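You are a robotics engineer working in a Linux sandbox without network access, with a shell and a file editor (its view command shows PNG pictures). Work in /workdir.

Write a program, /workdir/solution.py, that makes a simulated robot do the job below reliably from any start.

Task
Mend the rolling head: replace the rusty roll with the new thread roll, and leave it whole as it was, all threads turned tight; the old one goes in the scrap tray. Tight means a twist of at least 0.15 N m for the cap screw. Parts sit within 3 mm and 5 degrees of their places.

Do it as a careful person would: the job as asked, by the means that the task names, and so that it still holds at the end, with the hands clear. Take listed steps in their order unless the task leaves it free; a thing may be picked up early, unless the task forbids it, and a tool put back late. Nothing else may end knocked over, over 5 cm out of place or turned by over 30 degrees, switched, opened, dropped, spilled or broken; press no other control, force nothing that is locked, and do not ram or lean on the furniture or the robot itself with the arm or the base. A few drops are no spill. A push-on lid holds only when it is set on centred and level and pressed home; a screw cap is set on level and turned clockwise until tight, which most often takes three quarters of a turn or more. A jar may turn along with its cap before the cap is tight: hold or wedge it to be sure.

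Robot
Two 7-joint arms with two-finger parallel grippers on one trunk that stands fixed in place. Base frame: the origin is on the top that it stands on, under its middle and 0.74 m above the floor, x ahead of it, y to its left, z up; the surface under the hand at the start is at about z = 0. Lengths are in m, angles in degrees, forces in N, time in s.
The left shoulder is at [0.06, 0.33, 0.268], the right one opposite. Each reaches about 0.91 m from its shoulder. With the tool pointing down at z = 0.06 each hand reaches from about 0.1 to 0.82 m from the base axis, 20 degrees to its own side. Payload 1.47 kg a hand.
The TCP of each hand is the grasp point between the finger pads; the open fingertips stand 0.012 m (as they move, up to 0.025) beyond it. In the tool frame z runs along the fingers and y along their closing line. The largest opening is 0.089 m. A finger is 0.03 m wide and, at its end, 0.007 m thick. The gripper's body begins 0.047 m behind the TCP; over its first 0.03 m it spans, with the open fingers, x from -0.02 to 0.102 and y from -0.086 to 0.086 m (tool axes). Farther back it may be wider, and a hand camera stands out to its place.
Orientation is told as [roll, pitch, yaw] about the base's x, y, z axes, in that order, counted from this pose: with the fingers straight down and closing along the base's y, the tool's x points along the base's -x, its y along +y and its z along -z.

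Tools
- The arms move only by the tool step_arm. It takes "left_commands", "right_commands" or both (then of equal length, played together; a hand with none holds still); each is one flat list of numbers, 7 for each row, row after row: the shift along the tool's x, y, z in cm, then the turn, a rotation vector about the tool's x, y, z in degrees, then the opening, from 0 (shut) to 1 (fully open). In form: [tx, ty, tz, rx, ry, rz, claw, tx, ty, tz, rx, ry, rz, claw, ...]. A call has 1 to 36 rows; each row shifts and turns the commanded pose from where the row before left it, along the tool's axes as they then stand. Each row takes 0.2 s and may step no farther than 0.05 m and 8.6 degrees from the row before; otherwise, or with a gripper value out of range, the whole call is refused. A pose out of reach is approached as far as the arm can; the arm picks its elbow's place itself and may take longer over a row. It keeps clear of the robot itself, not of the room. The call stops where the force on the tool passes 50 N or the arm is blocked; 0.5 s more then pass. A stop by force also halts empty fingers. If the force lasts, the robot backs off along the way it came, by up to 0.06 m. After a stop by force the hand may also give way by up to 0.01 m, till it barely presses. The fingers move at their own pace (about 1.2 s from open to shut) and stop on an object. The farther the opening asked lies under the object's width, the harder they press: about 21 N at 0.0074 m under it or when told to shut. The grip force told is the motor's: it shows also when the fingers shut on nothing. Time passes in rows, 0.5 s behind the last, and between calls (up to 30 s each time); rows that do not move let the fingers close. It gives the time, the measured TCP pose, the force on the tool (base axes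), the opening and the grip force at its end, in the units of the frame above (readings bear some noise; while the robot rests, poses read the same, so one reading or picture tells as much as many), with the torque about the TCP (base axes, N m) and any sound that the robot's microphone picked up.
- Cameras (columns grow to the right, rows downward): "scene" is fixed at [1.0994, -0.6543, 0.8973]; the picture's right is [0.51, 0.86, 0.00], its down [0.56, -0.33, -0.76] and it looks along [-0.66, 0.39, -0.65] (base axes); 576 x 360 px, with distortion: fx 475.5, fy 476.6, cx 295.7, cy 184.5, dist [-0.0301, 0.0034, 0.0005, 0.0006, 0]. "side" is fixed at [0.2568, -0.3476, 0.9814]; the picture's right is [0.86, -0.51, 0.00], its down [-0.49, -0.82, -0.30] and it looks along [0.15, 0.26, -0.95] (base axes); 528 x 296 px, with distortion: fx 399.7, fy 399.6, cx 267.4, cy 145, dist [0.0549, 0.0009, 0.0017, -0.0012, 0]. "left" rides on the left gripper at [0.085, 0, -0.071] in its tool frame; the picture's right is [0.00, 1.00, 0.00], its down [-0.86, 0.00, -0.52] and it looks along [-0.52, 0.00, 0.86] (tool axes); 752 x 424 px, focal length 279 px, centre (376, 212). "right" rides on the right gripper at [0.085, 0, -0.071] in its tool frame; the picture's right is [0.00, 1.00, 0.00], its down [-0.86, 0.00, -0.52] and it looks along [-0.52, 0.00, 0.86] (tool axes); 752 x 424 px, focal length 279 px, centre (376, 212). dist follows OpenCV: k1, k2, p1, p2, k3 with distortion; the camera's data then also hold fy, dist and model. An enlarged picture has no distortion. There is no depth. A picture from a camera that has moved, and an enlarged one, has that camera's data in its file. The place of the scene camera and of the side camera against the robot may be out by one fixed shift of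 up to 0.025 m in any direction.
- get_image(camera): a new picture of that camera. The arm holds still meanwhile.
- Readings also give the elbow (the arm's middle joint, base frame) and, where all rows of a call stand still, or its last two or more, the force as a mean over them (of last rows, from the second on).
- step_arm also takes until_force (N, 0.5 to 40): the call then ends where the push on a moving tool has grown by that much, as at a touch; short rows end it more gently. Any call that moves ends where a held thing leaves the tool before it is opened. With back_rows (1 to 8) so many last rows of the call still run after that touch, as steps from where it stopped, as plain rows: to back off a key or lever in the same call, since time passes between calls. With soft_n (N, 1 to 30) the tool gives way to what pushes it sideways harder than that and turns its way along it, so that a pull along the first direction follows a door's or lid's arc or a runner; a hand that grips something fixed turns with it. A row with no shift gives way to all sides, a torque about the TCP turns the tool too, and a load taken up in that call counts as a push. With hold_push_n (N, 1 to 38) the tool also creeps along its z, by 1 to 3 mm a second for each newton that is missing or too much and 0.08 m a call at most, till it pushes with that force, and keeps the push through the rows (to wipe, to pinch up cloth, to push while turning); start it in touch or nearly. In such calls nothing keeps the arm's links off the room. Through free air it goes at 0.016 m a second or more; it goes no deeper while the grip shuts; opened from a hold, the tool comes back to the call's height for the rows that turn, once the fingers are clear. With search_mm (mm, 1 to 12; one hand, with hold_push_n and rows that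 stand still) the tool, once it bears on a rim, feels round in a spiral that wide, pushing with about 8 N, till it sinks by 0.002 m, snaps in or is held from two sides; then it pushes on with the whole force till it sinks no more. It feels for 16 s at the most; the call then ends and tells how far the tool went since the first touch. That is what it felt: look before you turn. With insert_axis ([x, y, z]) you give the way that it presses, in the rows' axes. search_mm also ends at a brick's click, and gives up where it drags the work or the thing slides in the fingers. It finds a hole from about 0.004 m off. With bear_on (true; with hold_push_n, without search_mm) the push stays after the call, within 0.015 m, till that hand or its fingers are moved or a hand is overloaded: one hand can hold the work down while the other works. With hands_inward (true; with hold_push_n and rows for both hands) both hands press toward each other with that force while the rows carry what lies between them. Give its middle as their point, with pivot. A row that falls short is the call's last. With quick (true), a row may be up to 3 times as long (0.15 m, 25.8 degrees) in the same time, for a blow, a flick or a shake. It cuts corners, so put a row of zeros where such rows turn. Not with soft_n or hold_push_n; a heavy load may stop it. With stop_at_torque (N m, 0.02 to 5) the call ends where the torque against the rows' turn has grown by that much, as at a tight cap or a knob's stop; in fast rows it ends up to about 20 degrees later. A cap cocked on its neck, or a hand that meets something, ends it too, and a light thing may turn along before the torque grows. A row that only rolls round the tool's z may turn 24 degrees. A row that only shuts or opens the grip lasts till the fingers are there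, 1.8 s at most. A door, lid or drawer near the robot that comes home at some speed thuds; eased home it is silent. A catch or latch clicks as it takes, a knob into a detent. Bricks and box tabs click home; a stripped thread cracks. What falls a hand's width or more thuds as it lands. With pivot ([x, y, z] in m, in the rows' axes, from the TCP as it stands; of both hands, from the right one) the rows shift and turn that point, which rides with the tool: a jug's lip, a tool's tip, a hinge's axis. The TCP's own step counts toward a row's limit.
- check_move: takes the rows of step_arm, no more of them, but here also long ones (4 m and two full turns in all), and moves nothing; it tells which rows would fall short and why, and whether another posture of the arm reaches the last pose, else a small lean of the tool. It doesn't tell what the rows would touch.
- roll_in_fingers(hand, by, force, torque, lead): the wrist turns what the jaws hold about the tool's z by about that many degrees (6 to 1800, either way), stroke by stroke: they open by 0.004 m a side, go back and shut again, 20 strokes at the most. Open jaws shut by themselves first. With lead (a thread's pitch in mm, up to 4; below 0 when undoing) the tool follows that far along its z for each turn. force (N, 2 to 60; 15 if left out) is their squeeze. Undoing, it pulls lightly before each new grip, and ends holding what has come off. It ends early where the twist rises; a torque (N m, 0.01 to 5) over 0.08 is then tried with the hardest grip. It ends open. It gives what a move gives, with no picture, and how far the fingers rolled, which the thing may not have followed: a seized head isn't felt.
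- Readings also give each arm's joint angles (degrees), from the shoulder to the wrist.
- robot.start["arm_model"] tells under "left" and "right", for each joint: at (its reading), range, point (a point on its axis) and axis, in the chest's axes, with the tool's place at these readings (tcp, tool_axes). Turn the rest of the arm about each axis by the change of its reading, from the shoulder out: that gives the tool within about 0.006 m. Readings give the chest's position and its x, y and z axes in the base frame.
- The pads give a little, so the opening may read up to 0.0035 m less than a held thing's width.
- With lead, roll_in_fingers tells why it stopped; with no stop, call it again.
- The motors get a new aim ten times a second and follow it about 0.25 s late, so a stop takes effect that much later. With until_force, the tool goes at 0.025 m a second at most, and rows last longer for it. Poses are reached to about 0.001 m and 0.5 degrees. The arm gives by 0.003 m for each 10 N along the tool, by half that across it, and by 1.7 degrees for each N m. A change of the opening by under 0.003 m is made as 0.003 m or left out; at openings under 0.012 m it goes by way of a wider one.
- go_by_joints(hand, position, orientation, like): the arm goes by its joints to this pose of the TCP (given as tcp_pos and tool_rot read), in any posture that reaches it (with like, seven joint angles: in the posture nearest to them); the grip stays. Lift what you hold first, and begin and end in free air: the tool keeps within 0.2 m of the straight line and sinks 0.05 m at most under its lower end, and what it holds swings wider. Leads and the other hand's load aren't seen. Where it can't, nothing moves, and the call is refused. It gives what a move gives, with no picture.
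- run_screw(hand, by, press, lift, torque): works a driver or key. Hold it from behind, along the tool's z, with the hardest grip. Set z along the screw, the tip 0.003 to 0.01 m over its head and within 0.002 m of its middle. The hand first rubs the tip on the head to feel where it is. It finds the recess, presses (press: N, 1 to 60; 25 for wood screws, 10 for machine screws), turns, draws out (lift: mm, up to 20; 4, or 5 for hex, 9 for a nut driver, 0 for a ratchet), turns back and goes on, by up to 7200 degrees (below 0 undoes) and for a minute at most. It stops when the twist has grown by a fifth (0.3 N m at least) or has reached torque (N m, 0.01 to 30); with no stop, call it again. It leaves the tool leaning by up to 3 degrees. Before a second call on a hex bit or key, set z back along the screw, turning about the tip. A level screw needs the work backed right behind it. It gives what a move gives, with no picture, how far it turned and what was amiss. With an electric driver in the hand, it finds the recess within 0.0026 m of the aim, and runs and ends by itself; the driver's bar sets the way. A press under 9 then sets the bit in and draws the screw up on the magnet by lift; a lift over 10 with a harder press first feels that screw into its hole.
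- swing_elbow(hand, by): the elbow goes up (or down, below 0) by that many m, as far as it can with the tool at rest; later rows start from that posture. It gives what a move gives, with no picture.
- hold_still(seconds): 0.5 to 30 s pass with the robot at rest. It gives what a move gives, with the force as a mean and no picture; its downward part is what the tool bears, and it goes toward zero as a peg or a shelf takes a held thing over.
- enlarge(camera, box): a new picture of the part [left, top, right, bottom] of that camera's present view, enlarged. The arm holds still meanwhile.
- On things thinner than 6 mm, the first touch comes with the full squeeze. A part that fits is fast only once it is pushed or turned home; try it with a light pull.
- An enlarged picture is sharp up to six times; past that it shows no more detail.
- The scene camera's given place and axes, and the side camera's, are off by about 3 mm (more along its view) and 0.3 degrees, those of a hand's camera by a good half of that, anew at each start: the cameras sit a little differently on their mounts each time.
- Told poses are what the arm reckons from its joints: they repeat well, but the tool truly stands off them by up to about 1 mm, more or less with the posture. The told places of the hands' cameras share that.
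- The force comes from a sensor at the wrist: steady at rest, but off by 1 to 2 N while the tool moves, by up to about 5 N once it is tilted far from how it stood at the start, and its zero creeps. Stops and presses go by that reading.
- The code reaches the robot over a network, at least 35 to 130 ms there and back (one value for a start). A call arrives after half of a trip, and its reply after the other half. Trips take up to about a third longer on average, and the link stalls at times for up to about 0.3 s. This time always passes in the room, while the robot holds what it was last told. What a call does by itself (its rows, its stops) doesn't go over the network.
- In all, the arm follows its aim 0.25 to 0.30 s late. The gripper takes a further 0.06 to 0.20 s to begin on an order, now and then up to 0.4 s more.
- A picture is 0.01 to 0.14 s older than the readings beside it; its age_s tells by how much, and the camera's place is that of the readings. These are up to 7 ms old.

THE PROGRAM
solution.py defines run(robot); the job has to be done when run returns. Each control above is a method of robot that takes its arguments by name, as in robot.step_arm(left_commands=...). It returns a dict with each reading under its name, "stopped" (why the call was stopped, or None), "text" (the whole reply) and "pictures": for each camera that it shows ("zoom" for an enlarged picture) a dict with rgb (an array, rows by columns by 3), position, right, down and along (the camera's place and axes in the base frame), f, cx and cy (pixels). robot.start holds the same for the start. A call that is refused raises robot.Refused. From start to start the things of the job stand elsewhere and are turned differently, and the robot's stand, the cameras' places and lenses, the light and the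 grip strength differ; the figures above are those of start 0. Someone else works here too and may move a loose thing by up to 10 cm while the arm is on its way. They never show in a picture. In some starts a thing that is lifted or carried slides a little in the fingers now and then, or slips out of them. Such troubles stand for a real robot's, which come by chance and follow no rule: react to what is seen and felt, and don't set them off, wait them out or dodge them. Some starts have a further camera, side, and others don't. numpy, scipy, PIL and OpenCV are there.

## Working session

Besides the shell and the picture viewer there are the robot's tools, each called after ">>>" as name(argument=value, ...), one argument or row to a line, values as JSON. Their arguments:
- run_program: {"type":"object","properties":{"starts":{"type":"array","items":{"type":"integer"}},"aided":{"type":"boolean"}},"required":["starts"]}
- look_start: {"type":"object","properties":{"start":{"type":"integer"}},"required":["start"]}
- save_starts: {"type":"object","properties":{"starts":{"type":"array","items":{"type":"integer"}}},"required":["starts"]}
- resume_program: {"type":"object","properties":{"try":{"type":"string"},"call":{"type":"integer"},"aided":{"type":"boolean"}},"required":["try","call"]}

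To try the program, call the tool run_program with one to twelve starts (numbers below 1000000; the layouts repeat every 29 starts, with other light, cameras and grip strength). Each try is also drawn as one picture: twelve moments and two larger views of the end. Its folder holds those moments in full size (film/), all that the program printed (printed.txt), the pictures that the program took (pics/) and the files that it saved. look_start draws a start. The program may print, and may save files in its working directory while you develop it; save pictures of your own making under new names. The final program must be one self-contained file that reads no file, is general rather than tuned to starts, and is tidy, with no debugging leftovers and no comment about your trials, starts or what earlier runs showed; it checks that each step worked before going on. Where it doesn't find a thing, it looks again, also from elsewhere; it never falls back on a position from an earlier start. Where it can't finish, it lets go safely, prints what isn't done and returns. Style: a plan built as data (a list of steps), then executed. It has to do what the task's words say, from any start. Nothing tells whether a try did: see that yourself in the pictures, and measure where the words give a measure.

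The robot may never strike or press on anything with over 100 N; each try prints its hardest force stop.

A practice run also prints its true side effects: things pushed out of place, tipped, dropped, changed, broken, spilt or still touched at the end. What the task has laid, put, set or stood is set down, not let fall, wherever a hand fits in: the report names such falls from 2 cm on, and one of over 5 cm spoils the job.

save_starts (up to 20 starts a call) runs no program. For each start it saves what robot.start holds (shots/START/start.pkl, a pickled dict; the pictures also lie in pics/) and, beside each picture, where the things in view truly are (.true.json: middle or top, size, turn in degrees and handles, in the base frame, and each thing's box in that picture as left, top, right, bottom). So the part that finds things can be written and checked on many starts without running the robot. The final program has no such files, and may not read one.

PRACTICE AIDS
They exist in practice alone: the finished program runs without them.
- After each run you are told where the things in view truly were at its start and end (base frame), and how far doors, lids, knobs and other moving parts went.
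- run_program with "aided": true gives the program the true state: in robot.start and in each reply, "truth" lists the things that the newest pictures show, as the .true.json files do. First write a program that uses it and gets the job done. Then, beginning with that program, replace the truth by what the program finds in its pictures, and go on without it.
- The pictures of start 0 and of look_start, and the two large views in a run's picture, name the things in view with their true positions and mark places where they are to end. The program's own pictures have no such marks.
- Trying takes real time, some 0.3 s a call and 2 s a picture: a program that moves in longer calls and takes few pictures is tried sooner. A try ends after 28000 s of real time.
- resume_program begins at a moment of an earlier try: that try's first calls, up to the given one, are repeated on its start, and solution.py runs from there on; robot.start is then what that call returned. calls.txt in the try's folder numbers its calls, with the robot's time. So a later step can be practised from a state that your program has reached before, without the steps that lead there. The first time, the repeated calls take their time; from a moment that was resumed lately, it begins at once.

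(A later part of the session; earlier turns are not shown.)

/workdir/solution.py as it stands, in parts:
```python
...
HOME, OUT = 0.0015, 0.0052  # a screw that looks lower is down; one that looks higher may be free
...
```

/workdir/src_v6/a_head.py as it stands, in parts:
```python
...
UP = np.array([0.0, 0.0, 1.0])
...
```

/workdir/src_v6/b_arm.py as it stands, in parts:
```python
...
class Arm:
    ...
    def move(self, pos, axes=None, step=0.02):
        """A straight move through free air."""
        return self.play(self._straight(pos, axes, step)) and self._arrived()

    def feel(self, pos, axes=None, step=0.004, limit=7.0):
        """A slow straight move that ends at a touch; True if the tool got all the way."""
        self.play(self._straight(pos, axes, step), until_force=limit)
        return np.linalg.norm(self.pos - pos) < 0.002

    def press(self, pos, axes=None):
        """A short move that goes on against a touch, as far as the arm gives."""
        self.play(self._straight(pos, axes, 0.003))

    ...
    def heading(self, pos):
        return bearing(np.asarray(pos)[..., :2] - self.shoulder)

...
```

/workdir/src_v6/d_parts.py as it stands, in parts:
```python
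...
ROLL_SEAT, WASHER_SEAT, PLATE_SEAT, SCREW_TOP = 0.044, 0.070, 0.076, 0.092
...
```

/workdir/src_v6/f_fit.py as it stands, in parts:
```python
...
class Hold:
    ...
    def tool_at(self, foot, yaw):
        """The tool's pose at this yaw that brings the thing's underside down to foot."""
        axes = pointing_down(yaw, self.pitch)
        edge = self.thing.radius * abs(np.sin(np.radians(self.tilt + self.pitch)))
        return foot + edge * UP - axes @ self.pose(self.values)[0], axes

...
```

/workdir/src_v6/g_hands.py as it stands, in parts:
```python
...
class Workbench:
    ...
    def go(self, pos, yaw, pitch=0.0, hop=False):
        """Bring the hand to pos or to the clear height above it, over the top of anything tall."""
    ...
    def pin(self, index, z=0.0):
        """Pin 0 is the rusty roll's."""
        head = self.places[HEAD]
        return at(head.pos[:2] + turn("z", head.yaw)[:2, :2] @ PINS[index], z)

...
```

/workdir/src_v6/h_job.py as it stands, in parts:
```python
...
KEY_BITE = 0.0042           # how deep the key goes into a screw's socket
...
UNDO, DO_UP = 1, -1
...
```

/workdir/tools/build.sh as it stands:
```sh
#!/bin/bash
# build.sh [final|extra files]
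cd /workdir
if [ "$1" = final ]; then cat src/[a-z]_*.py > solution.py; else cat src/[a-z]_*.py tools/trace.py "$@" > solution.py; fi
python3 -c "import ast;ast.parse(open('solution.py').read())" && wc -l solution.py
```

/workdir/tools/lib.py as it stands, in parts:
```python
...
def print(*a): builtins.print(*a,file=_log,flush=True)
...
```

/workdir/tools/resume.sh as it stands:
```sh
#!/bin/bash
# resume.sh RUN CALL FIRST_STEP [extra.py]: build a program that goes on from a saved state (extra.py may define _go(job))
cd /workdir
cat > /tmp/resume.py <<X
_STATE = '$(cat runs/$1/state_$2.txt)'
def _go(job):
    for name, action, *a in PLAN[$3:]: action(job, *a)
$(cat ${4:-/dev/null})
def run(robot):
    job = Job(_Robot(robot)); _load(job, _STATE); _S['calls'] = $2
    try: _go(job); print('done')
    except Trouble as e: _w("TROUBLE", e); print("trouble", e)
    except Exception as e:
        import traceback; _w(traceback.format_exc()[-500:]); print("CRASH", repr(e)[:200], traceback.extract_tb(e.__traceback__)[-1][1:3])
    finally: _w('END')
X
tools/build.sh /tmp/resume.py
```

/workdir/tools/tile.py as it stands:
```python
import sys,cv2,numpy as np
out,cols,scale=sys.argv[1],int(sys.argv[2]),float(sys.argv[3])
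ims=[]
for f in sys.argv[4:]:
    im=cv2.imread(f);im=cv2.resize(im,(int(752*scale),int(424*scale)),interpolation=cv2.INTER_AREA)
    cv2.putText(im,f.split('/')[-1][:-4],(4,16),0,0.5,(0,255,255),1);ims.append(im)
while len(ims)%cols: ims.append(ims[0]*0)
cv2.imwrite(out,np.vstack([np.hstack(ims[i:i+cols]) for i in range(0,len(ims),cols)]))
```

```bash
cd /workdir; grep -E " == (tighten|put the hex)|twist [-0-9]" runs/070_start1040/log.txt | cut -c1-110; ls runs/070_start1040 | grep state | tr '\n' ' '; for d in runs/070*; do grep -E "twist [-0-9]|try_key +-> True" $d/log.txt | grep -B1 "try_key" | grep twist | awk '{printf "%s ", $4}'; done; echo
```

```text
  89.5 #41   twist -0.026 dF [-2.   3.8  1.1] z 112.5 gap 11.5
  94.3 #42   twist -0.029 dF [0.  4.  0.6] z 112.7 gap 11.5
  98.5 #43   twist -0.023 dF [-1.3  2.9  3.4] z 113.2 gap 11.5
 103.6 #44   twist -0.004 dF [0.4 0.7 3.4] z 113.6 gap 11.5
 107.8 #45   twist -0.031 dF [0.3 2.1 0.5] z 112.2 gap 13.2
 112.0 #46   twist -0.012 dF [ 2.  -0.3  0.7] z 112.6 gap 12.7
 116.5 #47   twist -0.005 dF [ 1.7 -3.5  0.4] z 112.3 gap 12.7
 120.9 #48   twist -0.025 dF [3.6 0.1 0.3] z 112.1 gap 12.7
 125.1 #49   twist -0.020 dF [ 3.  -2.8  0.4] z 112.5 gap 12.7
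 130.0 #50   twist -0.028 dF [ 2.3 -3.2  0.4] z 112.2 gap 12.7
 134.2 #51   twist -0.017 dF [ 1.6 -0.8  0.3] z 112.9 gap 13.2
 138.4 #52   twist -0.032 dF [ 1.  -0.6  0.6] z 112.5 gap 13.2
 142.9 #53   twist -0.010 dF [-0.1  0.4  0.5] z 112.8 gap 13.2
 147.3 #54   twist -0.026 dF [ 1.6 -0.3  0.4] z 112.0 gap 12.7
 151.5 #55   twist -0.035 dF [-0.6  4.8  0.6] z 112.5 gap 12.7
 156.4 #56   twist -0.037 dF [-1.7  3.6  1.1] z 112.5 gap 12.7
 160.6 #57   twist -0.021 dF [-1.1  3.7  1. ] z 112.3 gap 12.7
 164.8 #58   twist -0.009 dF [-0.7  3.   0.6] z 112.7 gap 12.7
 183.0 #71   twist 0.017 dF [1.1 0.7 0.4] z 112.7 gap 11.5
 187.4 #72   twist -0.028 dF [-0.1  0.2  0.5] z 112.9 gap 11.5
 191.6 #73   twist -0.017 dF [-1.7  0.2  3.5] z 113.2 gap 11.5
 196.7 #74   twist -0.027 dF [-0.7  2.7  0.9] z 112.7 gap 11.5
 200.9 #75   twist -0.009 dF [0.8 2.4 0. ] z 112.2 gap 13.2
 205.3 #76   twist -0.003 dF [1.6 1.3 0. ] z 112.1 gap 12.7
 209.6 #77   twist 0.002 dF [-1.6  1.7  0.5] z 112.6 gap 12.7
 213.8 #78   twist 0.002 dF [0.4 2.2 0.1] z 112.6 gap 12.7
 218.4 #79   twist -0.012 dF [-1.3  0.   0. ] z 111.7 gap 12.7
 222.6 #80   twist -0.031 dF [-1.   0.3  0.9] z 112.7 gap 12.7
 227.1 #81   twist -0.021 dF [ 0.1 -1.6  0.7] z 112.8 gap 13.2
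 231.5 #82   twist 0.005 dF [-0.1 -2.4  0.9] z 112.5 gap 13.2
 236.1 #83   twist -0.020 dF [ 0.1 -1.3  0.8] z 112.7 gap 13.2
 240.6 #84   twist -0.004 dF [1.7 1.2 0. ] z 112.2 gap 12.7
 245.0 #85   twist -0.028 dF [-1.  -0.7  0.6] z 112.6 gap 12.7
 249.4 #86   twist -0.009 dF [-0.7 -0.6  1. ] z 112.4 gap 12.7
 253.9 #87   twist -0.037 dF [2.9 0.6 0.1] z 112.8 gap 12.7
 258.4 #88   twist -0.009 dF [-0.5 -0.3  0.2] z 112.0 gap 12.7
 278.1 #101   twist -0.007 dF [5.2 0.8 0. ] z 112.7 gap 11.5
 282.7 #102   twist 0.007 dF [ 3.4  0.7 -0.2] z 112.9 gap 11.5
 287.4 #103   twist 0.014 dF [ 1.4 -0.8  2.3] z 113.2 gap 11.5
 291.6 #104   twist -0.006 dF [-0.9 -0.2  2.6] z 112.8 gap 11.2
 295.8 #105   twist 0.014 dF [-0.9 -0.2  0.7] z 112.9 gap 11.5
 300.1 #106   twist 0.019 dF [ 2.6  0.5 -0.1] z 112.3 gap 13.2
 304.8 #107   twist 0.001 dF [-1.9  1.4  0.2] z 111.7 gap 12.7
 310.0 #108   twist 0.024 dF [-1.   0.9 -0.1] z 112.0 gap 12.7
 314.3 #109   twist -0.005 dF [-3.2 -1.8  1. ] z 113.2 gap 12.7
 318.6 #110   twist 0.004 dF [-1.4 -1.2  0.6] z 113.0 gap 12.7
 323.0 #111   twist 0.017 dF [-0.4  1.5  0.1] z 113.2 gap 12.7
 328.0 #112   twist 0.017 dF [-0.9 -0.5  2.5] z 112.8 gap 12.7
 332.8 #113   twist -0.016 dF [ 5.  -1.7 -0.1] z 111.6 gap 12.7
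 337.4 #114   twist 0.001 dF [ 3.5 -1.   0. ] z 112.1 gap 13.2
 342.3 #115   twist -0.014 dF [2.6 0.9 0. ] z 111.7 gap 12.7
 346.8 #116   twist -0.012 dF [-0.3  0.3  0.1] z 112.3 gap 12.7
 351.2 #117   twist 0.005 dF [-2.4 -0.9  1.1] z 112.5 gap 12.5
 355.4 #118   twist 0.009 dF [-1.   0.3 -0.1] z 112.4 gap 12.7
 604.8 #284   twist 0.009 dF [-0.2  0.2  3.1] z 111.6 gap 12.7
 609.2 #285   twist -0.015 dF [1.4 1.1 2.1] z 111.1 gap 12.7
 613.4 #286   twist 0.016 dF [-0.6  0.6  3. ] z 111.2 gap 12.7
 617.9 #287   twist 0.003 dF [-0.7  2.   2.6] z 110.8 gap 12.7
 622.2 #288   twist 0.003 dF [-0.1  0.8  2.6] z 110.9 gap 12.5
 626.4 #289   twist -0.009 dF [-2.2  2.6  2.8] z 111.0 gap 12.7
 631.7 #290   twist 0.004 dF [-0.3  0.7  3.2] z 111.2 gap 12.7
 635.9 #291   twist -0.015 dF [1.  1.3 2.3] z 110.9 gap 12.7
 640.1 #292   twist -0.000 dF [-1.   0.3  2.7] z 111.2 gap 13.2
 644.4 #293   twist -0.016 dF [ 0.2  2.7 -0.2] z 110.5 gap 13.2
 648.6 #294   twist -0.003 dF [1.  1.2 2.1] z 110.9 gap 12.7
 652.8 #295   twist 0.000 dF [ 1.4 -1.5  2.4] z 110.8 gap 12.7
 657.5 #296   twist 0.008 dF [ 2.4 -0.4  1.7] z 110.5 gap 12.7
 661.9 #297   twist -0.009 dF [ 1.4 -0.5  2.2] z 110.6 gap 12.7
 666.1 #298   twist -0.007 dF [1.1 0.4 2.3] z 110.5 gap 13.2
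 670.3 #299   twist -0.010 dF [0.1 0.  0. ] z 110.5 gap 13.2
 674.8 #300   twist 0.004 dF [-1.  -1.3  4.9] z 112.3 gap 11.5
 679.8 #301   twist -0.027 dF [-0.9  0.   4.7] z 111.6 gap 12.7
 684.8 #302   twist -0.001 dF [-0.1  0.1  3.6] z 111.5 gap 12.7
 689.2 #303   twist 0.018 dF [-2.6  0.9  1.3] z 109.6 gap 12.7
 693.4 #304   twist 0.010 dF [-0.5  0.1  4.2] z 111.7 gap 12.7
 698.1 #305   twist -0.009 dF [-1.2  1.3  5.2] z 111.6 gap 12.7
 703.1 #306   twist 0.012 dF [-2.1  0.3  5.7] z 111.6 gap 12.7
 707.8 #307   twist 0.005 dF [ 0.3 -0.6  3.8] z 111.6 gap 12.7
 725.4 #320   twist -0.003 dF [1.4 2.3 0. ] z 110.8 gap 12.7
 729.9 #321   twist -0.010 dF [-0.4  1.9  2.4] z 110.6 gap 12.7
 734.2 #322   twist -0.017 dF [-2.   0.5  2.8] z 111.3 gap 12.7
 738.5 #323   twist -0.016 dF [-0.9  1.   2.8] z 111.1 gap 12.5
 743.1 #324   twist 0.015 dF [-0.7  0.7  2.5] z 110.6 gap 12.7
 747.3 #325   twist -0.006 dF [0.  1.7 2.3] z 110.7 gap 12.7
 751.5 #326   twist -0.014 dF [-0.7  0.9  2.9] z 110.8 gap 12.7
 756.0 #327   twist 0.009 dF [ 0.  -0.3  2.5] z 111.1 gap 13.2
 760.5 #328   twist 0.007 dF [-0.5  0.5  0.3] z 110.5 gap 13.2
 764.8 #329   twist 0.009 dF [-0.1  0.   2.7] z 110.8 gap 13.2
 769.0 #330   twist 0.007 dF [-0.6 -2.9  2.8] z 110.9 gap 12.7
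 773.6 #331   twist 0.007 dF [-0.5  0.7  2.3] z 111.0 gap 12.7
 778.3 #332   twist 0.000 dF [ 1.5 -1.9  2.2] z 111.2 gap 12.7
 782.7 #333   twist -0.008 dF [-0.2 -2.7  2.8] z 110.6 gap 12.7
 787.0 #334   twist -0.004 dF [0.4 1.  2.2] z 110.8 gap 13.2
 791.3 #335   twist -0.008 dF [ 0.1  0.5 -0.2] z 110.4 gap 13.2
 795.5 #336   twist -0.013 dF [ 0.1 -1.6  2.9] z 111.0 gap 11.5
 799.9 #337   twist 0.014 dF [-0.6 -0.2  4.3] z 111.5 gap 12.7
 805.0 #338   twist 0.012 dF [-1.2 -2.4  4.8] z 111.7 gap 12.7
 809.6 #339   twist -0.033 dF [-1.4  0.1  4.4] z 111.7 gap 12.7
 814.5 #340   twist -0.007 dF [-1.   1.   4.2] z 111.5 gap 12.7
 819.5 #341   twist 0.024 dF [-0.6 -0.1  4.2] z 111.6 gap 12.7
 824.6 #342   twist 0.021 dF [0.1 0.  4.4] z 111.7 gap 12.7
 829.4 #343   twist 0.022 dF [-0.4 -1.3  4. ] z 111.5 gap 12.7
 848.4 #356   twist -0.002 dF [-1.7 -0.4  3.5] z 110.5 gap 12.7
 852.6 #357   twist -0.029 dF [2.3 0.9 1.7] z 111.5 gap 12.7
 856.9 #358   twist -0.017 dF [1.4 1.7 0.2] z 110.2 gap 12.5
 861.4 #359   twist -0.007 dF [0.6 2.3 1.6] z 110.5 gap 12.7
 865.8 #360   twist -0.007 dF [ 2.7  2.9 -0.3] z 110.9 gap 12.7
 870.4 #361   twist -0.021 dF [2.4 0.8 0.6] z 111.0 gap 12.7
 875.1 #362   twist -0.013 dF [3.  2.5 0.4] z 110.4 gap 12.7
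 879.5 #363   twist -0.023 dF [2.9 1.  0. ] z 109.8 gap 12.7
 883.7 #364   twist 0.009 dF [3.5 1.7 0. ] z 109.9 gap 13.2
 888.1 #365   twist 0.007 dF [2.  1.4 0. ] z 109.7 gap 13.2
 892.4 #366   twist -0.013 dF [ 3.2 -1.9 -0.2] z 110.0 gap 12.7
 896.6 #367   twist -0.003 dF [-0.6 -2.4  2.1] z 110.5 gap 12.7
 900.8 #368   twist -0.024 dF [ 0.9 -1.2 -0.1] z 110.2 gap 12.7
 905.4 #369   twist 0.001 dF [-3.6 -3.3  3.9] z 110.4 gap 12.7
 910.4 #370   twist -0.035 dF [-0.8 -1.5  2.4] z 111.0 gap 13.2
 914.6 #371   twist -0.019 dF [ 2.5  1.1 -0.1] z 110.6 gap 13.2
 919.1 #372   twist -0.008 dF [-1.1 -2.4  4.8] z 112.3 gap 11.5
 923.7 #373   twist 0.020 dF [-1.2  0.1  4. ] z 111.7 gap 13.2
 927.9 #374   twist 0.029 dF [ 1.1 -0.4  3.3] z 111.8 gap 13.2
 932.2 #375   twist 0.005 dF [-1.5  0.7  3.7] z 109.7 gap 12.7
 936.4 #376   twist 0.025 dF [-1.8  0.6  4.5] z 111.5 gap 13.2
 941.1 #377   twist -0.002 dF [-0.3  0.9  3.8] z 111.5 gap 13.2
 945.8 #378   twist 0.040 dF [0.3 0.3 3.1] z 111.6 gap 13.2
 950.0 #379   twist 0.020 dF [-0.4 -1.8  4.6] z 111.5 gap 13.2
 956.2 #385  == tighten cap screw 1
 987.5 #406   twist -0.019 dF [ 0.5 -0.3  0.6] z 182.0 gap 17.5
 988.3 #407   twist 0.210 dF [ 1.1  0.6 -2.2] z 182.1 gap 17.5
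 989.1 #408   twist 0.531 dF [ 0.6 -0.7 -2.3] z 182.1 gap 18.0
 991.4 #410  == tighten cap screw 2
1002.2 #416   twist 0.000 dF [0.  0.  0.7] z 182.0 gap 17.5
1003.0 #417   twist 0.251 dF [ 0.3 -0.8 -1.2] z 182.0 gap 17.5
1003.8 #418   twist 0.382 dF [ 1.1 -1.  -2.1] z 182.1 gap 17.5
1006.1 #420  == tighten cap screw 3
1014.6 #426   twist 0.001 dF [0.4 0.7 1.1] z 183.2 gap 17.5
1015.5 #427   twist 0.210 dF [0.2 0.1 0.8] z 183.1 gap 17.5
1016.3 #428   twist 0.489 dF [-0.5 -0.4  0.4] z 183.1 gap 17.5
1018.6 #430  == put the hex key back
state_126.txt state_135.txt state_150.txt state_168.txt state_202.txt state_229.txt state_255.txt state_27.txt state_277.txt state_313.txt state_349.txt state_36.txt state_385.txt state_410.txt state_420.txt state_430.txt state_446.txt state_455.txt state_66.txt state_96.txt 0.461 0.320 0.339 0.490 0.311 0.460 0.379 0.440 0.410 0.390 0.370 0.391 0.531 0.382 0.489 0.390 0.471 0.451 0.450 0.410 0.410 0.471 0.361 0.431 0.340 0.410 0.440 0.460 0.500 0.500 0.410 0.300 0.460 0.422 0.431 0.430 
```

```bash
cd /workdir; cat > /tmp/x.py <<'E'
def _go(job):
    arm, hold = job.arm, job.hold
    for index, way in ((0, DO_UP), (1, DO_UP), (2, UNDO)):
        screw = job.pin(index, SCREW_TOP); yaw = arm.heading(screw) + 180 - 75 * way
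        pose = lambda angle, depth=KEY_BITE: hold.tool_at(screw - depth * UP, yaw + way * angle)
        job.go(pose(0)[0], yaw, hold.pitch); arm.move(*pose(0, -0.028)); arm.feel(*pose(0, -0.003)); arm.press(*pose(0))
        out = []
        for angle in range(2, 100, 2):
            arm.press(*pose(angle)); t = -way * _tq(arm, screw); out.append('%.2f' % t)
            if t > 0.75: break
        print('screw', index, 'way', way, ' '.join(out))
        arm.press(*pose(angle - 6)); arm.feel(arm.aim + 0.02 * UP, step=0.005, limit=14.0)
E
tools/resume.sh 070_start1040 430 18 /tmp/x.py
```

```text
2141 solution.py
```

>>> resume_program(
  try="070_start1040",
  call=430,
)

```text
start 1040: the program ran to its end; ended at 1148 s after 142 calls; force stops 0; side effects: head key is still touched; picture: runs/072_start1040/film.png
truly, at the start (base frame, m): thread roll middle [0.341, -0.324, 0.013], turned 49.0 degrees; bronze thrust washer middle [0.367, -0.199, 0.073], turned -45.0 degrees; thread roll middle [0.419, -0.185, 0.057], turned -45.0 degrees; bronze thrust washer middle [0.419, -0.185, 0.073], turned -45.0 degrees; thread roll middle [0.381, -0.147, 0.057], turned -45.0 degrees; bronze thrust washer middle [0.381, -0.147, 0.073], turned -45.0 degrees; front plate middle [0.383, -0.182, 0.089], turned -45.0 degrees; cap screw middle [0.367, -0.199, 0.082], turned -45.0 degrees; cap screw middle [0.419, -0.185, 0.082], turned -45.0 degrees; cap screw middle [0.381, -0.147, 0.082], turned -45.0 degrees; rusty roll middle [0.367, -0.199, 0.057], turned -45.0 degrees; scrap tray top [0.252, 0.031, 0.004], turned -48.0 degrees; tee handled hex key middle [0.555, -0.301, 0.058], turned -45.0 degrees; leaflet middle [0.638, -0.032, 0.133], turned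 -48.0 degrees; scrap tray middle [0.252, 0.031, 0.015], turned -48.0 degrees
truly, at the end (base frame, m): thread roll middle [0.367, -0.199, 0.057], turned -177.0 degrees; thread roll middle [0.419, -0.185, 0.057], turned -45.0 degrees; bronze thrust washer middle [0.419, -0.185, 0.073], turned -45.0 degrees; thread roll middle [0.381, -0.147, 0.057], turned -45.0 degrees; bronze thrust washer middle [0.381, -0.147, 0.073], turned -45.0 degrees; front plate middle [0.384, -0.182, 0.089], turned -45.0 degrees; cap screw middle [0.367, -0.199, 0.082], turned -22.0 degrees; cap screw middle [0.419, -0.185, 0.082], turned -28.0 degrees; cap screw middle [0.381, -0.147, 0.082], turned 44.0 degrees; rusty roll middle [0.252, 0.033, 0.017], turned -47.0 degrees; scrap tray top [0.252, 0.031, 0.004], turned -48.0 degrees; tee handled hex key middle [0.38, -0.146, 0.158], turned 47.0 degrees; scrap tray middle [0.252, 0.031, 0.015], turned -48.0 degrees; leaflet middle [0.638, -0.032, 0.133], turned -48.0 degrees
screw 0 way -1 0.01 0.01 0.01 0.02 0.02 0.02 0.02 0.02 -0.00 0.02 0.01 0.01 0.01 -0.00 -0.00 -0.00 -0.00 -0.01 -0.01 -0.01 -0.04 -0.01 0.00 -0.00 -0.00 -0.00 0.06 0.54 0.55 0.60 0.63 0.64 0.69 0.75 0.77
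screw 1 way -1 0.02 0.02 0.01 0.01 0.03 -0.00 0.01 0.00 0.03 -0.00 0.00 -0.00 -0.01 -0.01 0.01 -0.01 -0.02 -0.02 -0.03 -0.04 -0.09 -0.06 0.00 0.02 0.02 0.02 0.33 0.42 0.52 0.56 0.59 0.64 0.63 0.68 0.72 0.73 0.80
screw 2 way 1 -0.00 -0.01 -0.00 -0.01 0.01 0.03 -0.01 -0.01 -0.02 -0.06 -0.03 -0.04 0.02 0.00 0.01 0.02 0.03 0.30 0.36 0.33 0.32 0.29 0.25 0.22 0.20 0.17 0.14 0.10 0.10 0.06 0.04 0.02 0.01 0.00 0.01 0.02 0.02 0.01 0.01 0.02 0.01 0.01 0.01 0.02 0.01 0.02 0.02 0.02 0.02
done
```

```bash
cd /workdir; tools/build.sh final; cmp solution.py final_071.py && echo same
```

```text
1986 solution.py
same
```

>>> run_program(
  starts=[20417,31766,45082,58231,66990,73514,88107,91355,104729,250313,512081,777019],
)

```text
start 20417: the program ran to its end; ended at 1114 s after 474 calls; force stops 0; side effects: none; picture: runs/073_start20417/film.png
truly, at the start (base frame, m): thread roll middle [0.284, -0.291, 0.013], turned 11.0 degrees; bronze thrust washer middle [0.367, -0.199, 0.073], turned -45.0 degrees; thread roll middle [0.419, -0.185, 0.057], turned -45.0 degrees; bronze thrust washer middle [0.419, -0.185, 0.073], turned -45.0 degrees; thread roll middle [0.381, -0.147, 0.057], turned -45.0 degrees; bronze thrust washer middle [0.381, -0.147, 0.073], turned -45.0 degrees; front plate middle [0.383, -0.182, 0.089], turned -45.0 degrees; cap screw middle [0.367, -0.199, 0.082], turned -45.0 degrees; cap screw middle [0.419, -0.185, 0.082], turned -45.0 degrees; cap screw middle [0.381, -0.147, 0.082], turned -45.0 degrees; rusty roll middle [0.367, -0.199, 0.057], turned -45.0 degrees; scrap tray top [0.275, -0.078, 0.004], turned -145.0 degrees; leaflet middle [0.567, 0.018, 0.133], turned -47.0 degrees; scrap tray middle [0.275, -0.078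, 0.015], turned -145.0 degrees; tee handled hex key middle [0.555, -0.301, 0.058], turned -45.0 degrees
truly, at the end (base frame, m): thread roll middle [0.367, -0.199, 0.057], turned -122.0 degrees; thread roll middle [0.419, -0.185, 0.057], turned -45.0 degrees; bronze thrust washer middle [0.419, -0.185, 0.073], turned -45.0 degrees; thread roll middle [0.381, -0.147, 0.057], turned -45.0 degrees; bronze thrust washer middle [0.381, -0.147, 0.073], turned -45.0 degrees; front plate middle [0.383, -0.182, 0.089], turned -45.0 degrees; cap screw middle [0.367, -0.199, 0.082], turned -9.0 degrees; cap screw middle [0.419, -0.185, 0.082], turned -11.0 degrees; cap screw middle [0.381, -0.147, 0.082], turned -18.0 degrees; rusty roll middle [0.277, -0.077, 0.017], turned 35.0 degrees; scrap tray top [0.275, -0.078, 0.004], turned -145.0 degrees
The rolling head is mended.

start 31766: the program ran to its end; ended at 1075 s after 461 calls; force stops 0; side effects: none; picture: runs/073_start31766/film.png
truly, at the start (base frame, m): thread roll middle [0.259, 0.359, 0.013], turned -29.0 degrees; bronze thrust washer middle [0.296, 0.128, 0.073], turned -135.0 degrees; thread roll middle [0.31, 0.076, 0.057], turned -135.0 degrees; bronze thrust washer middle [0.31, 0.076, 0.073], turned -135.0 degrees; thread roll middle [0.348, 0.114, 0.057], turned -135.0 degrees; bronze thrust washer middle [0.348, 0.114, 0.073], turned -135.0 degrees; front plate middle [0.313, 0.111, 0.089], turned -135.0 degrees; cap screw middle [0.296, 0.128, 0.082], turned -135.0 degrees; cap screw middle [0.31, 0.076, 0.082], turned -135.0 degrees; cap screw middle [0.348, 0.114, 0.082], turned -135.0 degrees; rusty roll middle [0.296, 0.128, 0.057], turned -135.0 degrees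; scrap tray top [0.391, 0.276, 0.004], turned -122.0 degrees; leaflet middle [0.517, -0.121, 0.133], turned -132.0 degrees; tee handled hex key middle [0.194, -0.06, 0.058], turned -135.0 degrees; scrap tray middle [0.391, 0.276, 0.015], turned -122.0 degrees
truly, at the end (base frame, m): thread roll middle [0.296, 0.128, 0.057], turned -81.0 degrees; bronze thrust washer middle [0.296, 0.128, 0.073], turned -135.0 degrees; thread roll middle [0.31, 0.076, 0.057], turned -135.0 degrees; bronze thrust washer middle [0.31, 0.076, 0.073], turned -135.0 degrees; thread roll middle [0.348, 0.114, 0.057], turned -135.0 degrees; bronze thrust washer middle [0.348, 0.114, 0.073], turned -135.0 degrees; front plate middle [0.313, 0.112, 0.089], turned -135.0 degrees; cap screw middle [0.296, 0.128, 0.082], turned -100.0 degrees; cap screw middle [0.31, 0.076, 0.082], turned -107.0 degrees; cap screw middle [0.348, 0.114, 0.082], turned -109.0 degrees; rusty roll middle [0.392, 0.276, 0.017], turned -122.0 degrees; scrap tray top [0.391, 0.276, 0.004], turned -122.0 degrees
The rolling head is mended.

start 45082: the program ran to its end; ended at 1054 s after 455 calls; force stops 0; side effects: none; picture: runs/073_start45082/film.png
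truly, at the start (base frame, m): thread roll middle [0.468, -0.06, 0.013], turned 95.0 degrees; bronze thrust washer middle [0.367, -0.199, 0.073], turned -45.0 degrees; thread roll middle [0.419, -0.185, 0.057], turned -45.0 degrees; bronze thrust washer middle [0.419, -0.185, 0.073], turned -45.0 degrees; thread roll middle [0.381, -0.147, 0.057], turned -45.0 degrees; bronze thrust washer middle [0.381, -0.147, 0.073], turned -45.0 degrees; front plate middle [0.383, -0.182, 0.089], turned -45.0 degrees; cap screw middle [0.367, -0.199, 0.082], turned -45.0 degrees; cap screw middle [0.419, -0.185, 0.082], turned -45.0 degrees; cap screw middle [0.381, -0.147, 0.082], turned -45.0 degrees; rusty roll middle [0.367, -0.199, 0.057], turned -45.0 degrees; scrap tray top [0.201, -0.082, 0.004], turned 121.0 degrees; tee handled hex key middle [0.555, -0.301, 0.058], turned -45.0 degrees; leaflet middle [0.645, -0.017, 0.133], turned -43.0 degrees; scrap tray middle [0.201, -0.082, 0.015], turned 121.0 degrees
truly, at the end (base frame, m): thread roll middle [0.367, -0.199, 0.057], turned 106.0 degrees; bronze thrust washer middle [0.367, -0.199, 0.073], turned -44.0 degrees; thread roll middle [0.419, -0.185, 0.057], turned -45.0 degrees; bronze thrust washer middle [0.419, -0.185, 0.073], turned -45.0 degrees; thread roll middle [0.381, -0.147, 0.057], turned -45.0 degrees; bronze thrust washer middle [0.381, -0.147, 0.073], turned -45.0 degrees; front plate middle [0.384, -0.182, 0.089], turned -45.0 degrees; cap screw middle [0.367, -0.199, 0.082], turned -15.0 degrees; cap screw middle [0.419, -0.185, 0.082], turned -24.0 degrees; cap screw middle [0.381, -0.147, 0.082], turned -29.0 degrees; rusty roll middle [0.201, -0.08, 0.017], turned 122.0 degrees; scrap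 tray top [0.201, -0.082, 0.004], turned 121.0 degrees
The rolling head is mended.

start 58231: the program ran to its end; ended at 1076 s after 463 calls; force stops 0; side effects: none; picture: runs/073_start58231/film.png
truly, at the start (base frame, m): thread roll middle [0.326, 0.288, 0.013], turned 2.0 degrees; bronze thrust washer middle [0.226, 0.057, 0.073], turned -135.0 degrees; thread roll middle [0.239, 0.005, 0.057], turned -135.0 degrees; bronze thrust washer middle [0.239, 0.005, 0.073], turned -135.0 degrees; thread roll middle [0.277, 0.043, 0.057], turned -135.0 degrees; bronze thrust washer middle [0.277, 0.043, 0.073], turned -135.0 degrees; front plate middle [0.242, 0.041, 0.089], turned -135.0 degrees; cap screw middle [0.226, 0.057, 0.082], turned -135.0 degrees; cap screw middle [0.239, 0.005, 0.082], turned -135.0 degrees; cap screw middle [0.277, 0.043, 0.082], turned -135.0 degrees; rusty roll middle [0.226, 0.057, 0.057], turned -135.0 degrees; scrap tray top [0.458, 0.182, 0.004], turned 7.0 degrees; leaflet middle [0.549, -0.072, 0.133], turned -136.0 degrees; tee handled hex key middle [0.124, -0.131, 0.058], turned -135.0 degrees; scrap tray middle [0.458, 0.182, 0.015], turned 7.0 degrees
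truly, at the end (base frame, m): thread roll middle [0.226, 0.057, 0.057], turned -37.0 degrees; bronze thrust washer middle [0.226, 0.057, 0.073], turned -135.0 degrees; thread roll middle [0.239, 0.005, 0.057], turned -135.0 degrees; bronze thrust washer middle [0.239, 0.005, 0.073], turned -135.0 degrees; thread roll middle [0.277, 0.043, 0.057], turned -135.0 degrees; bronze thrust washer middle [0.277, 0.043, 0.073], turned -135.0 degrees; front plate middle [0.242, 0.041, 0.089], turned -135.0 degrees; cap screw middle [0.226, 0.057, 0.082], turned -103.0 degrees; cap screw middle [0.239, 0.005, 0.082], turned -98.0 degrees; cap screw middle [0.277, 0.043, 0.082], turned -98.0 degrees; rusty roll middle [0.459, 0.182, 0.017], turned -173.0 degrees; scrap tray top [0.458, 0.182, 0.004], turned 7.0 degrees
The rolling head is mended.

start 66990: the program ran to its end; ended at 1211 s after 525 calls; force stops 0; side effects: none; picture: runs/073_start66990/film.png
truly, at the start (base frame, m): thread roll middle [0.233, -0.257, 0.013], turned 141.0 degrees; bronze thrust washer middle [0.367, -0.199, 0.073], turned -45.0 degrees; thread roll middle [0.419, -0.185, 0.057], turned -45.0 degrees; bronze thrust washer middle [0.419, -0.185, 0.073], turned -45.0 degrees; thread roll middle [0.381, -0.147, 0.057], turned -45.0 degrees; bronze thrust washer middle [0.381, -0.147, 0.073], turned -45.0 degrees; front plate middle [0.383, -0.182, 0.089], turned -45.0 degrees; cap screw middle [0.367, -0.199, 0.082], turned -45.0 degrees; cap screw middle [0.419, -0.185, 0.082], turned -45.0 degrees; cap screw middle [0.381, -0.147, 0.082], turned -45.0 degrees; rusty roll middle [0.367, -0.199, 0.057], turned -45.0 degrees; scrap tray top [0.226, -0.005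, 0.004], turned -47.0 degrees; tee handled hex key middle [0.555, -0.301, 0.058], turned -45.0 degrees; scrap tray middle [0.226, -0.005, 0.015], turned -47.0 degrees; leaflet middle [0.615, -0.003, 0.133], turned -54.0 degrees
truly, at the end (base frame, m): thread roll middle [0.367, -0.199, 0.057], turned -5.0 degrees; bronze thrust washer middle [0.367, -0.199, 0.073], turned -45.0 degrees; thread roll middle [0.419, -0.185, 0.057], turned -45.0 degrees; bronze thrust washer middle [0.419, -0.185, 0.073], turned -45.0 degrees; thread roll middle [0.381, -0.147, 0.057], turned -45.0 degrees; bronze thrust washer middle [0.381, -0.147, 0.073], turned -45.0 degrees; front plate middle [0.384, -0.182, 0.089], turned -45.0 degrees; cap screw middle [0.367, -0.199, 0.082], turned -8.0 degrees; cap screw middle [0.419, -0.185, 0.082], turned -11.0 degrees; cap screw middle [0.381, -0.147, 0.082], turned -12.0 degrees; rusty roll middle [0.225, -0.003, 0.017], turned -47.0 degrees; scrap tray top [0.226, -0.005, 0.004], turned -47.0 degrees
The rolling head is mended.

start 73514: the program ran to its end; ended at 1067 s after 467 calls; force stops 0; side effects: none; picture: runs/073_start73514/film.png
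truly, at the start (base frame, m): thread roll middle [0.326, 0.288, 0.013], turned 2.0 degrees; bronze thrust washer middle [0.226, 0.057, 0.073], turned -135.0 degrees; thread roll middle [0.239, 0.005, 0.057], turned -135.0 degrees; thread roll middle [0.277, 0.043, 0.057], turned -135.0 degrees; bronze thrust washer middle [0.277, 0.043, 0.073], turned -135.0 degrees; front plate middle [0.242, 0.041, 0.089], turned -135.0 degrees; cap screw middle [0.226, 0.057, 0.082], turned -135.0 degrees; cap screw middle [0.239, 0.005, 0.082], turned -135.0 degrees; cap screw middle [0.277, 0.043, 0.082], turned -135.0 degrees; rusty roll middle [0.226, 0.057, 0.057], turned -135.0 degrees; scrap tray top [0.458, 0.182, 0.004], turned 7.0 degrees; leaflet middle [0.549, -0.072, 0.133], turned -136.0 degrees; tee handled hex key middle [0.124, -0.131, 0.058], turned -135.0 degrees; scrap tray middle [0.458, 0.182, 0.015], turned 7.0 degrees
truly, at the end (base frame, m): thread roll middle [0.225, 0.057, 0.057], turned -34.0 degrees; bronze thrust washer middle [0.226, 0.057, 0.073], turned -135.0 degrees; thread roll middle [0.239, 0.005, 0.057], turned -135.0 degrees; bronze thrust washer middle [0.239, 0.005, 0.073], turned -135.0 degrees; thread roll middle [0.277, 0.043, 0.057], turned -135.0 degrees; bronze thrust washer middle [0.277, 0.043, 0.073], turned -135.0 degrees; front plate middle [0.242, 0.04, 0.089], turned -135.0 degrees; cap screw middle [0.226, 0.057, 0.082], turned -101.0 degrees; cap screw middle [0.239, 0.005, 0.082], turned -101.0 degrees; cap screw middle [0.277, 0.043, 0.082], turned -103.0 degrees; rusty roll middle [0.46, 0.183, 0.017], turned -173.0 degrees; scrap tray top [0.458, 0.182, 0.004], turned 7.0 degrees
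The rolling head is mended.

start 88107: the program ran to its end; ended at 1081 s after 456 calls; force stops 0; side effects: none; picture: runs/073_start88107/film.png
truly, at the start (base frame, m): thread roll middle [0.179, -0.081, 0.013], turned -135.0 degrees; bronze thrust washer middle [0.367, -0.199, 0.073], turned -45.0 degrees; thread roll middle [0.419, -0.185, 0.057], turned -45.0 degrees; bronze thrust washer middle [0.419, -0.185, 0.073], turned -45.0 degrees; thread roll middle [0.381, -0.147, 0.057], turned -45.0 degrees; bronze thrust washer middle [0.381, -0.147, 0.073], turned -45.0 degrees; front plate middle [0.383, -0.182, 0.089], turned -45.0 degrees; cap screw middle [0.367, -0.199, 0.082], turned -45.0 degrees; cap screw middle [0.419, -0.185, 0.082], turned -45.0 degrees; cap screw middle [0.381, -0.147, 0.082], turned -45.0 degrees; rusty roll middle [0.367, -0.199, 0.057], turned -45.0 degrees; scrap tray top [0.299, -0.028, 0.004], turned -72.0 degrees; tee handled hex key middle [0.555, -0.301, 0.058], turned -45.0 degrees; leaflet middle [0.573, 0.063, 0.133], turned -49.0 degrees; scrap tray middle [0.299, -0.028, 0.015], turned -72.0 degrees
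truly, at the end (base frame, m): thread roll middle [0.367, -0.198, 0.057], turned -124.0 degrees; bronze thrust washer middle [0.367, -0.198, 0.073], turned -45.0 degrees; thread roll middle [0.419, -0.185, 0.057], turned -45.0 degrees; bronze thrust washer middle [0.419, -0.185, 0.073], turned -45.0 degrees; thread roll middle [0.381, -0.147, 0.057], turned -45.0 degrees; bronze thrust washer middle [0.381, -0.147, 0.073], turned -45.0 degrees; front plate middle [0.384, -0.182, 0.089], turned -45.0 degrees; cap screw middle [0.367, -0.199, 0.082], turned -14.0 degrees; cap screw middle [0.419, -0.185, 0.082], turned -8.0 degrees; cap screw middle [0.381, -0.147, 0.082], turned -18.0 degrees; rusty roll middle [0.298, -0.025, 0.017], turned -71.0 degrees; scrap tray top [0.299, -0.028, 0.004], turned -72.0 degrees
The rolling head is mended.

start 91355: the program ran to its end; ended at 1041 s after 457 calls; force stops 0; side effects: none; picture: runs/073_start91355/film.png
truly, at the start (base frame, m): thread roll middle [0.179, -0.081, 0.013], turned -135.0 degrees; bronze thrust washer middle [0.367, -0.199, 0.073], turned -45.0 degrees; thread roll middle [0.419, -0.185, 0.057], turned -45.0 degrees; bronze thrust washer middle [0.419, -0.185, 0.073], turned -45.0 degrees; thread roll middle [0.381, -0.147, 0.057], turned -45.0 degrees; bronze thrust washer middle [0.381, -0.147, 0.073], turned -45.0 degrees; front plate middle [0.383, -0.182, 0.089], turned -45.0 degrees; cap screw middle [0.367, -0.199, 0.082], turned -45.0 degrees; cap screw middle [0.419, -0.185, 0.082], turned -45.0 degrees; cap screw middle [0.381, -0.147, 0.082], turned -45.0 degrees; rusty roll middle [0.367, -0.199, 0.057], turned -45.0 degrees; scrap tray top [0.299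, -0.028, 0.004], turned -72.0 degrees; leaflet middle [0.573, 0.063, 0.133], turned -49.0 degrees; scrap tray middle [0.299, -0.028, 0.015], turned -72.0 degrees; tee handled hex key middle [0.555, -0.301, 0.058], turned -45.0 degrees
truly, at the end (base frame, m): thread roll middle [0.367, -0.199, 0.057], turned -125.0 degrees; bronze thrust washer middle [0.367, -0.198, 0.073], turned -30.0 degrees; thread roll middle [0.419, -0.185, 0.057], turned -45.0 degrees; bronze thrust washer middle [0.419, -0.185, 0.073], turned -45.0 degrees; thread roll middle [0.381, -0.147, 0.057], turned -45.0 degrees; bronze thrust washer middle [0.381, -0.147, 0.073], turned -45.0 degrees; front plate middle [0.384, -0.182, 0.089], turned -45.0 degrees; cap screw middle [0.367, -0.199, 0.082], turned -17.0 degrees; cap screw middle [0.419, -0.185, 0.082], turned -13.0 degrees; cap screw middle [0.381, -0.147, 0.082], turned -14.0 degrees; rusty roll middle [0.298, -0.026, 0.017], turned -68.0 degrees; scrap tray top [0.299, -0.028, 0.004], turned -72.0 degrees
The rolling head is mended.

start 104729: the program ran to its end; ended at 1149 s after 494 calls; force stops 0; side effects: none; picture: runs/073_start104729/film.png
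truly, at the start (base frame, m): thread roll middle [0.333, 0.257, 0.013], turned 72.0 degrees; bronze thrust washer middle [0.296, 0.128, 0.073], turned -135.0 degrees; thread roll middle [0.31, 0.076, 0.057], turned -135.0 degrees; bronze thrust washer middle [0.31, 0.076, 0.073], turned -135.0 degrees; thread roll middle [0.348, 0.114, 0.057], turned -135.0 degrees; bronze thrust washer middle [0.348, 0.114, 0.073], turned -135.0 degrees; front plate middle [0.313, 0.111, 0.089], turned -135.0 degrees; cap screw middle [0.296, 0.128, 0.082], turned -135.0 degrees; cap screw middle [0.31, 0.076, 0.082], turned -135.0 degrees; cap screw middle [0.348, 0.114, 0.082], turned -135.0 degrees; rusty roll middle [0.296, 0.128, 0.057], turned -135.0 degrees; scrap tray top [0.49, 0.226, 0.004], turned -131.0 degrees; leaflet middle [0.57, -0.031, 0.133], turned -137.0 degrees; scrap tray middle [0.49, 0.226, 0.015], turned -131.0 degrees; tee handled hex key middle [0.194, -0.06, 0.058], turned -135.0 degrees
truly, at the end (base frame, m): thread roll middle [0.296, 0.128, 0.057], turned -48.0 degrees; bronze thrust washer middle [0.297, 0.128, 0.073], turned -108.0 degrees; thread roll middle [0.31, 0.076, 0.057], turned -135.0 degrees; bronze thrust washer middle [0.31, 0.076, 0.073], turned -135.0 degrees; thread roll middle [0.348, 0.114, 0.057], turned -135.0 degrees; bronze thrust washer middle [0.348, 0.114, 0.073], turned -135.0 degrees; front plate middle [0.313, 0.111, 0.089], turned -135.0 degrees; cap screw middle [0.296, 0.128, 0.082], turned -99.0 degrees; cap screw middle [0.31, 0.076, 0.082], turned -98.0 degrees; cap screw middle [0.348, 0.114, 0.082], turned -102.0 degrees; rusty roll middle [0.492, 0.226, 0.017], turned -130.0 degrees; scrap tray top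 [0.49, 0.226, 0.004], turned -131.0 degrees
The rolling head is mended.

start 250313: the program ran to its end; ended at 1137 s after 504 calls; force stops 0; side effects: none; picture: runs/073_start250313/film.png
truly, at the start (base frame, m): thread roll middle [0.148, -0.211, 0.013], turned -78.0 degrees; bronze thrust washer middle [0.296, -0.128, 0.073], turned -45.0 degrees; thread roll middle [0.348, -0.114, 0.057], turned -45.0 degrees; bronze thrust washer middle [0.348, -0.114, 0.073], turned -45.0 degrees; thread roll middle [0.31, -0.076, 0.057], turned -45.0 degrees; bronze thrust washer middle [0.31, -0.076, 0.073], turned -45.0 degrees; front plate middle [0.313, -0.112, 0.089], turned -45.0 degrees; cap screw middle [0.296, -0.128, 0.082], turned -45.0 degrees; cap screw middle [0.348, -0.114, 0.082], turned -45.0 degrees; cap screw middle [0.31, -0.076, 0.082], turned -45.0 degrees; rusty roll middle [0.296, -0.128, 0.057], turned -45.0 degrees; scrap tray top [0.155, 0.111, 0.004], turned -66.0 degrees; tee handled hex key middle [0.484, -0.23, 0.058], turned -45.0 degrees; leaflet middle [0.563, -0.02, 0.133], turned -59.0 degrees
truly, at the end (base frame, m): thread roll middle [0.296, -0.128, 0.057], turned -8.0 degrees; bronze thrust washer middle [0.296, -0.128, 0.073], turned -45.0 degrees; thread roll middle [0.348, -0.114, 0.057], turned -45.0 degrees; bronze thrust washer middle [0.348, -0.114, 0.073], turned -45.0 degrees; thread roll middle [0.31, -0.076, 0.057], turned -45.0 degrees; bronze thrust washer middle [0.31, -0.076, 0.073], turned -45.0 degrees; front plate middle [0.313, -0.111, 0.089], turned -45.0 degrees; cap screw middle [0.296, -0.128, 0.082], turned -16.0 degrees; cap screw middle [0.348, -0.114, 0.082],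 turned -20.0 degrees; cap screw middle [0.31, -0.076, 0.082], turned -15.0 degrees; rusty roll middle [0.154, 0.111, 0.017], turned -66.0 degrees; scrap tray top [0.155, 0.111, 0.004], turned -66.0 degrees
The rolling head is mended.

start 512081: the program ran to its end; ended at 1051 s after 462 calls; force stops 0; side effects: none; picture: runs/073_start512081/film.png
truly, at the start (base frame, m): thread roll middle [0.326, 0.288, 0.013], turned 2.0 degrees; bronze thrust washer middle [0.226, 0.057, 0.073], turned -135.0 degrees; thread roll middle [0.239, 0.005, 0.057], turned -135.0 degrees; thread roll middle [0.277, 0.043, 0.057], turned -135.0 degrees; bronze thrust washer middle [0.277, 0.043, 0.073], turned -135.0 degrees; front plate middle [0.242, 0.041, 0.089], turned -135.0 degrees; cap screw middle [0.226, 0.057, 0.082], turned -135.0 degrees; cap screw middle [0.239, 0.005, 0.082], turned -135.0 degrees; cap screw middle [0.277, 0.043, 0.082], turned -135.0 degrees; rusty roll middle [0.226, 0.057, 0.057], turned -135.0 degrees; scrap tray top [0.458, 0.182, 0.004], turned 7.0 degrees; leaflet middle [0.549, -0.072, 0.133], turned -136.0 degrees; scrap tray middle [0.458, 0.182, 0.015], turned 7.0 degrees; tee handled hex key middle [0.124, -0.131, 0.058], turned -135.0 degrees
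truly, at the end (base frame, m): thread roll middle [0.226, 0.057, 0.057], turned -34.0 degrees; bronze thrust washer middle [0.226, 0.057, 0.073], turned -135.0 degrees; thread roll middle [0.239, 0.005, 0.057], turned -135.0 degrees; bronze thrust washer middle [0.239, 0.005, 0.073], turned -135.0 degrees; thread roll middle [0.277, 0.043, 0.057], turned -135.0 degrees; bronze thrust washer middle [0.277, 0.043, 0.073], turned -135.0 degrees; front plate middle [0.242, 0.041, 0.089], turned -135.0 degrees; cap screw middle [0.226, 0.057, 0.082], turned -109.0 degrees; cap screw middle [0.239, 0.005, 0.082], turned -107.0 degrees; cap screw middle [0.277, 0.043, 0.082], turned -106.0 degrees; rusty roll middle [0.46, 0.182, 0.017], turned -172.0 degrees; scrap tray top [0.458, 0.182, 0.004], turned 7.0 degrees
The rolling head is mended.

start 777019: the program ran to its end; ended at 1100 s after 504 calls; force stops 0; side effects: none; picture: runs/073_start777019/film.png
truly, at the start (base frame, m): thread roll middle [0.207, 0.233, 0.013], turned 64.0 degrees; bronze thrust washer middle [0.296, 0.199, 0.073], turned -135.0 degrees; thread roll middle [0.31, 0.147, 0.057], turned -135.0 degrees; thread roll middle [0.348, 0.185, 0.057], turned -135.0 degrees; bronze thrust washer middle [0.348, 0.185, 0.073], turned -135.0 degrees; front plate middle [0.313, 0.182, 0.089], turned -135.0 degrees; cap screw middle [0.296, 0.199, 0.082], turned -135.0 degrees; cap screw middle [0.31, 0.147, 0.082], turned -135.0 degrees; cap screw middle [0.348, 0.185, 0.082], turned -135.0 degrees; rusty roll middle [0.296, 0.199, 0.057], turned -135.0 degrees; scrap tray top [0.272, 0.414, 0.004], turned -64.0 degrees; leaflet middle [0.455, -0.018, 0.133], turned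 -152.0 degrees; tee handled hex key middle [0.194, 0.011, 0.058], turned -135.0 degrees; scrap tray middle [0.272, 0.414, 0.015], turned -64.0 degrees
truly, at the end (base frame, m): thread roll middle [0.296, 0.199, 0.057], turned 22.0 degrees; bronze thrust washer middle [0.296, 0.198, 0.073], turned -135.0 degrees; thread roll middle [0.31, 0.147, 0.057], turned -135.0 degrees; bronze thrust washer middle [0.31, 0.147, 0.073], turned -135.0 degrees; thread roll middle [0.348, 0.185, 0.057], turned -135.0 degrees; bronze thrust washer middle [0.348, 0.185, 0.073], turned -135.0 degrees; front plate middle [0.313, 0.182, 0.089], turned -135.0 degrees; cap screw middle [0.296, 0.199, 0.082], turned -123.0 degrees; cap screw middle [0.31, 0.147, 0.082], turned -111.0 degrees; cap screw middle [0.348, 0.185, 0.082], turned -135.0 degrees; rusty roll middle [0.274, 0.415, 0.017], turned -65.0 degrees; scrap tray top [0.272, 0.414, 0.004], turned -64.0 degrees
The rolling head is mended.
```

```bash
cd /workdir; for d in runs/071* runs/073*; do echo -n "${d#*start}:$(grep -c get_image $d/calls.txt)/$(grep -c enlarge $d/calls.txt) "; done; echo; cut -d' ' -f4- runs/073_start66990/calls.txt | sort | uniq -c; python3 tools/tile.py view/t.png 4 0.75 $(for d in runs/073*; do ls $d/film/11_*; done)
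```

```text
1048:15/48 1049:15/50 1050:19/52 1051:16/52 1052:15/49 1053:15/48 1054:15/48 1055:20/52 1056:15/48 1057:19/51 1058:16/52 1059:15/48 104729:20/52 20417:19/51 250313:16/52 31766:15/48 45082:15/48 512081:15/48 58231:15/48 66990:20/57 73514:15/48 777019:16/54 88107:15/48 91355:15/48 
     37 check_move
     57 enlarge
     20 get_image
    407 step_arm
      4 swing_elbow
```

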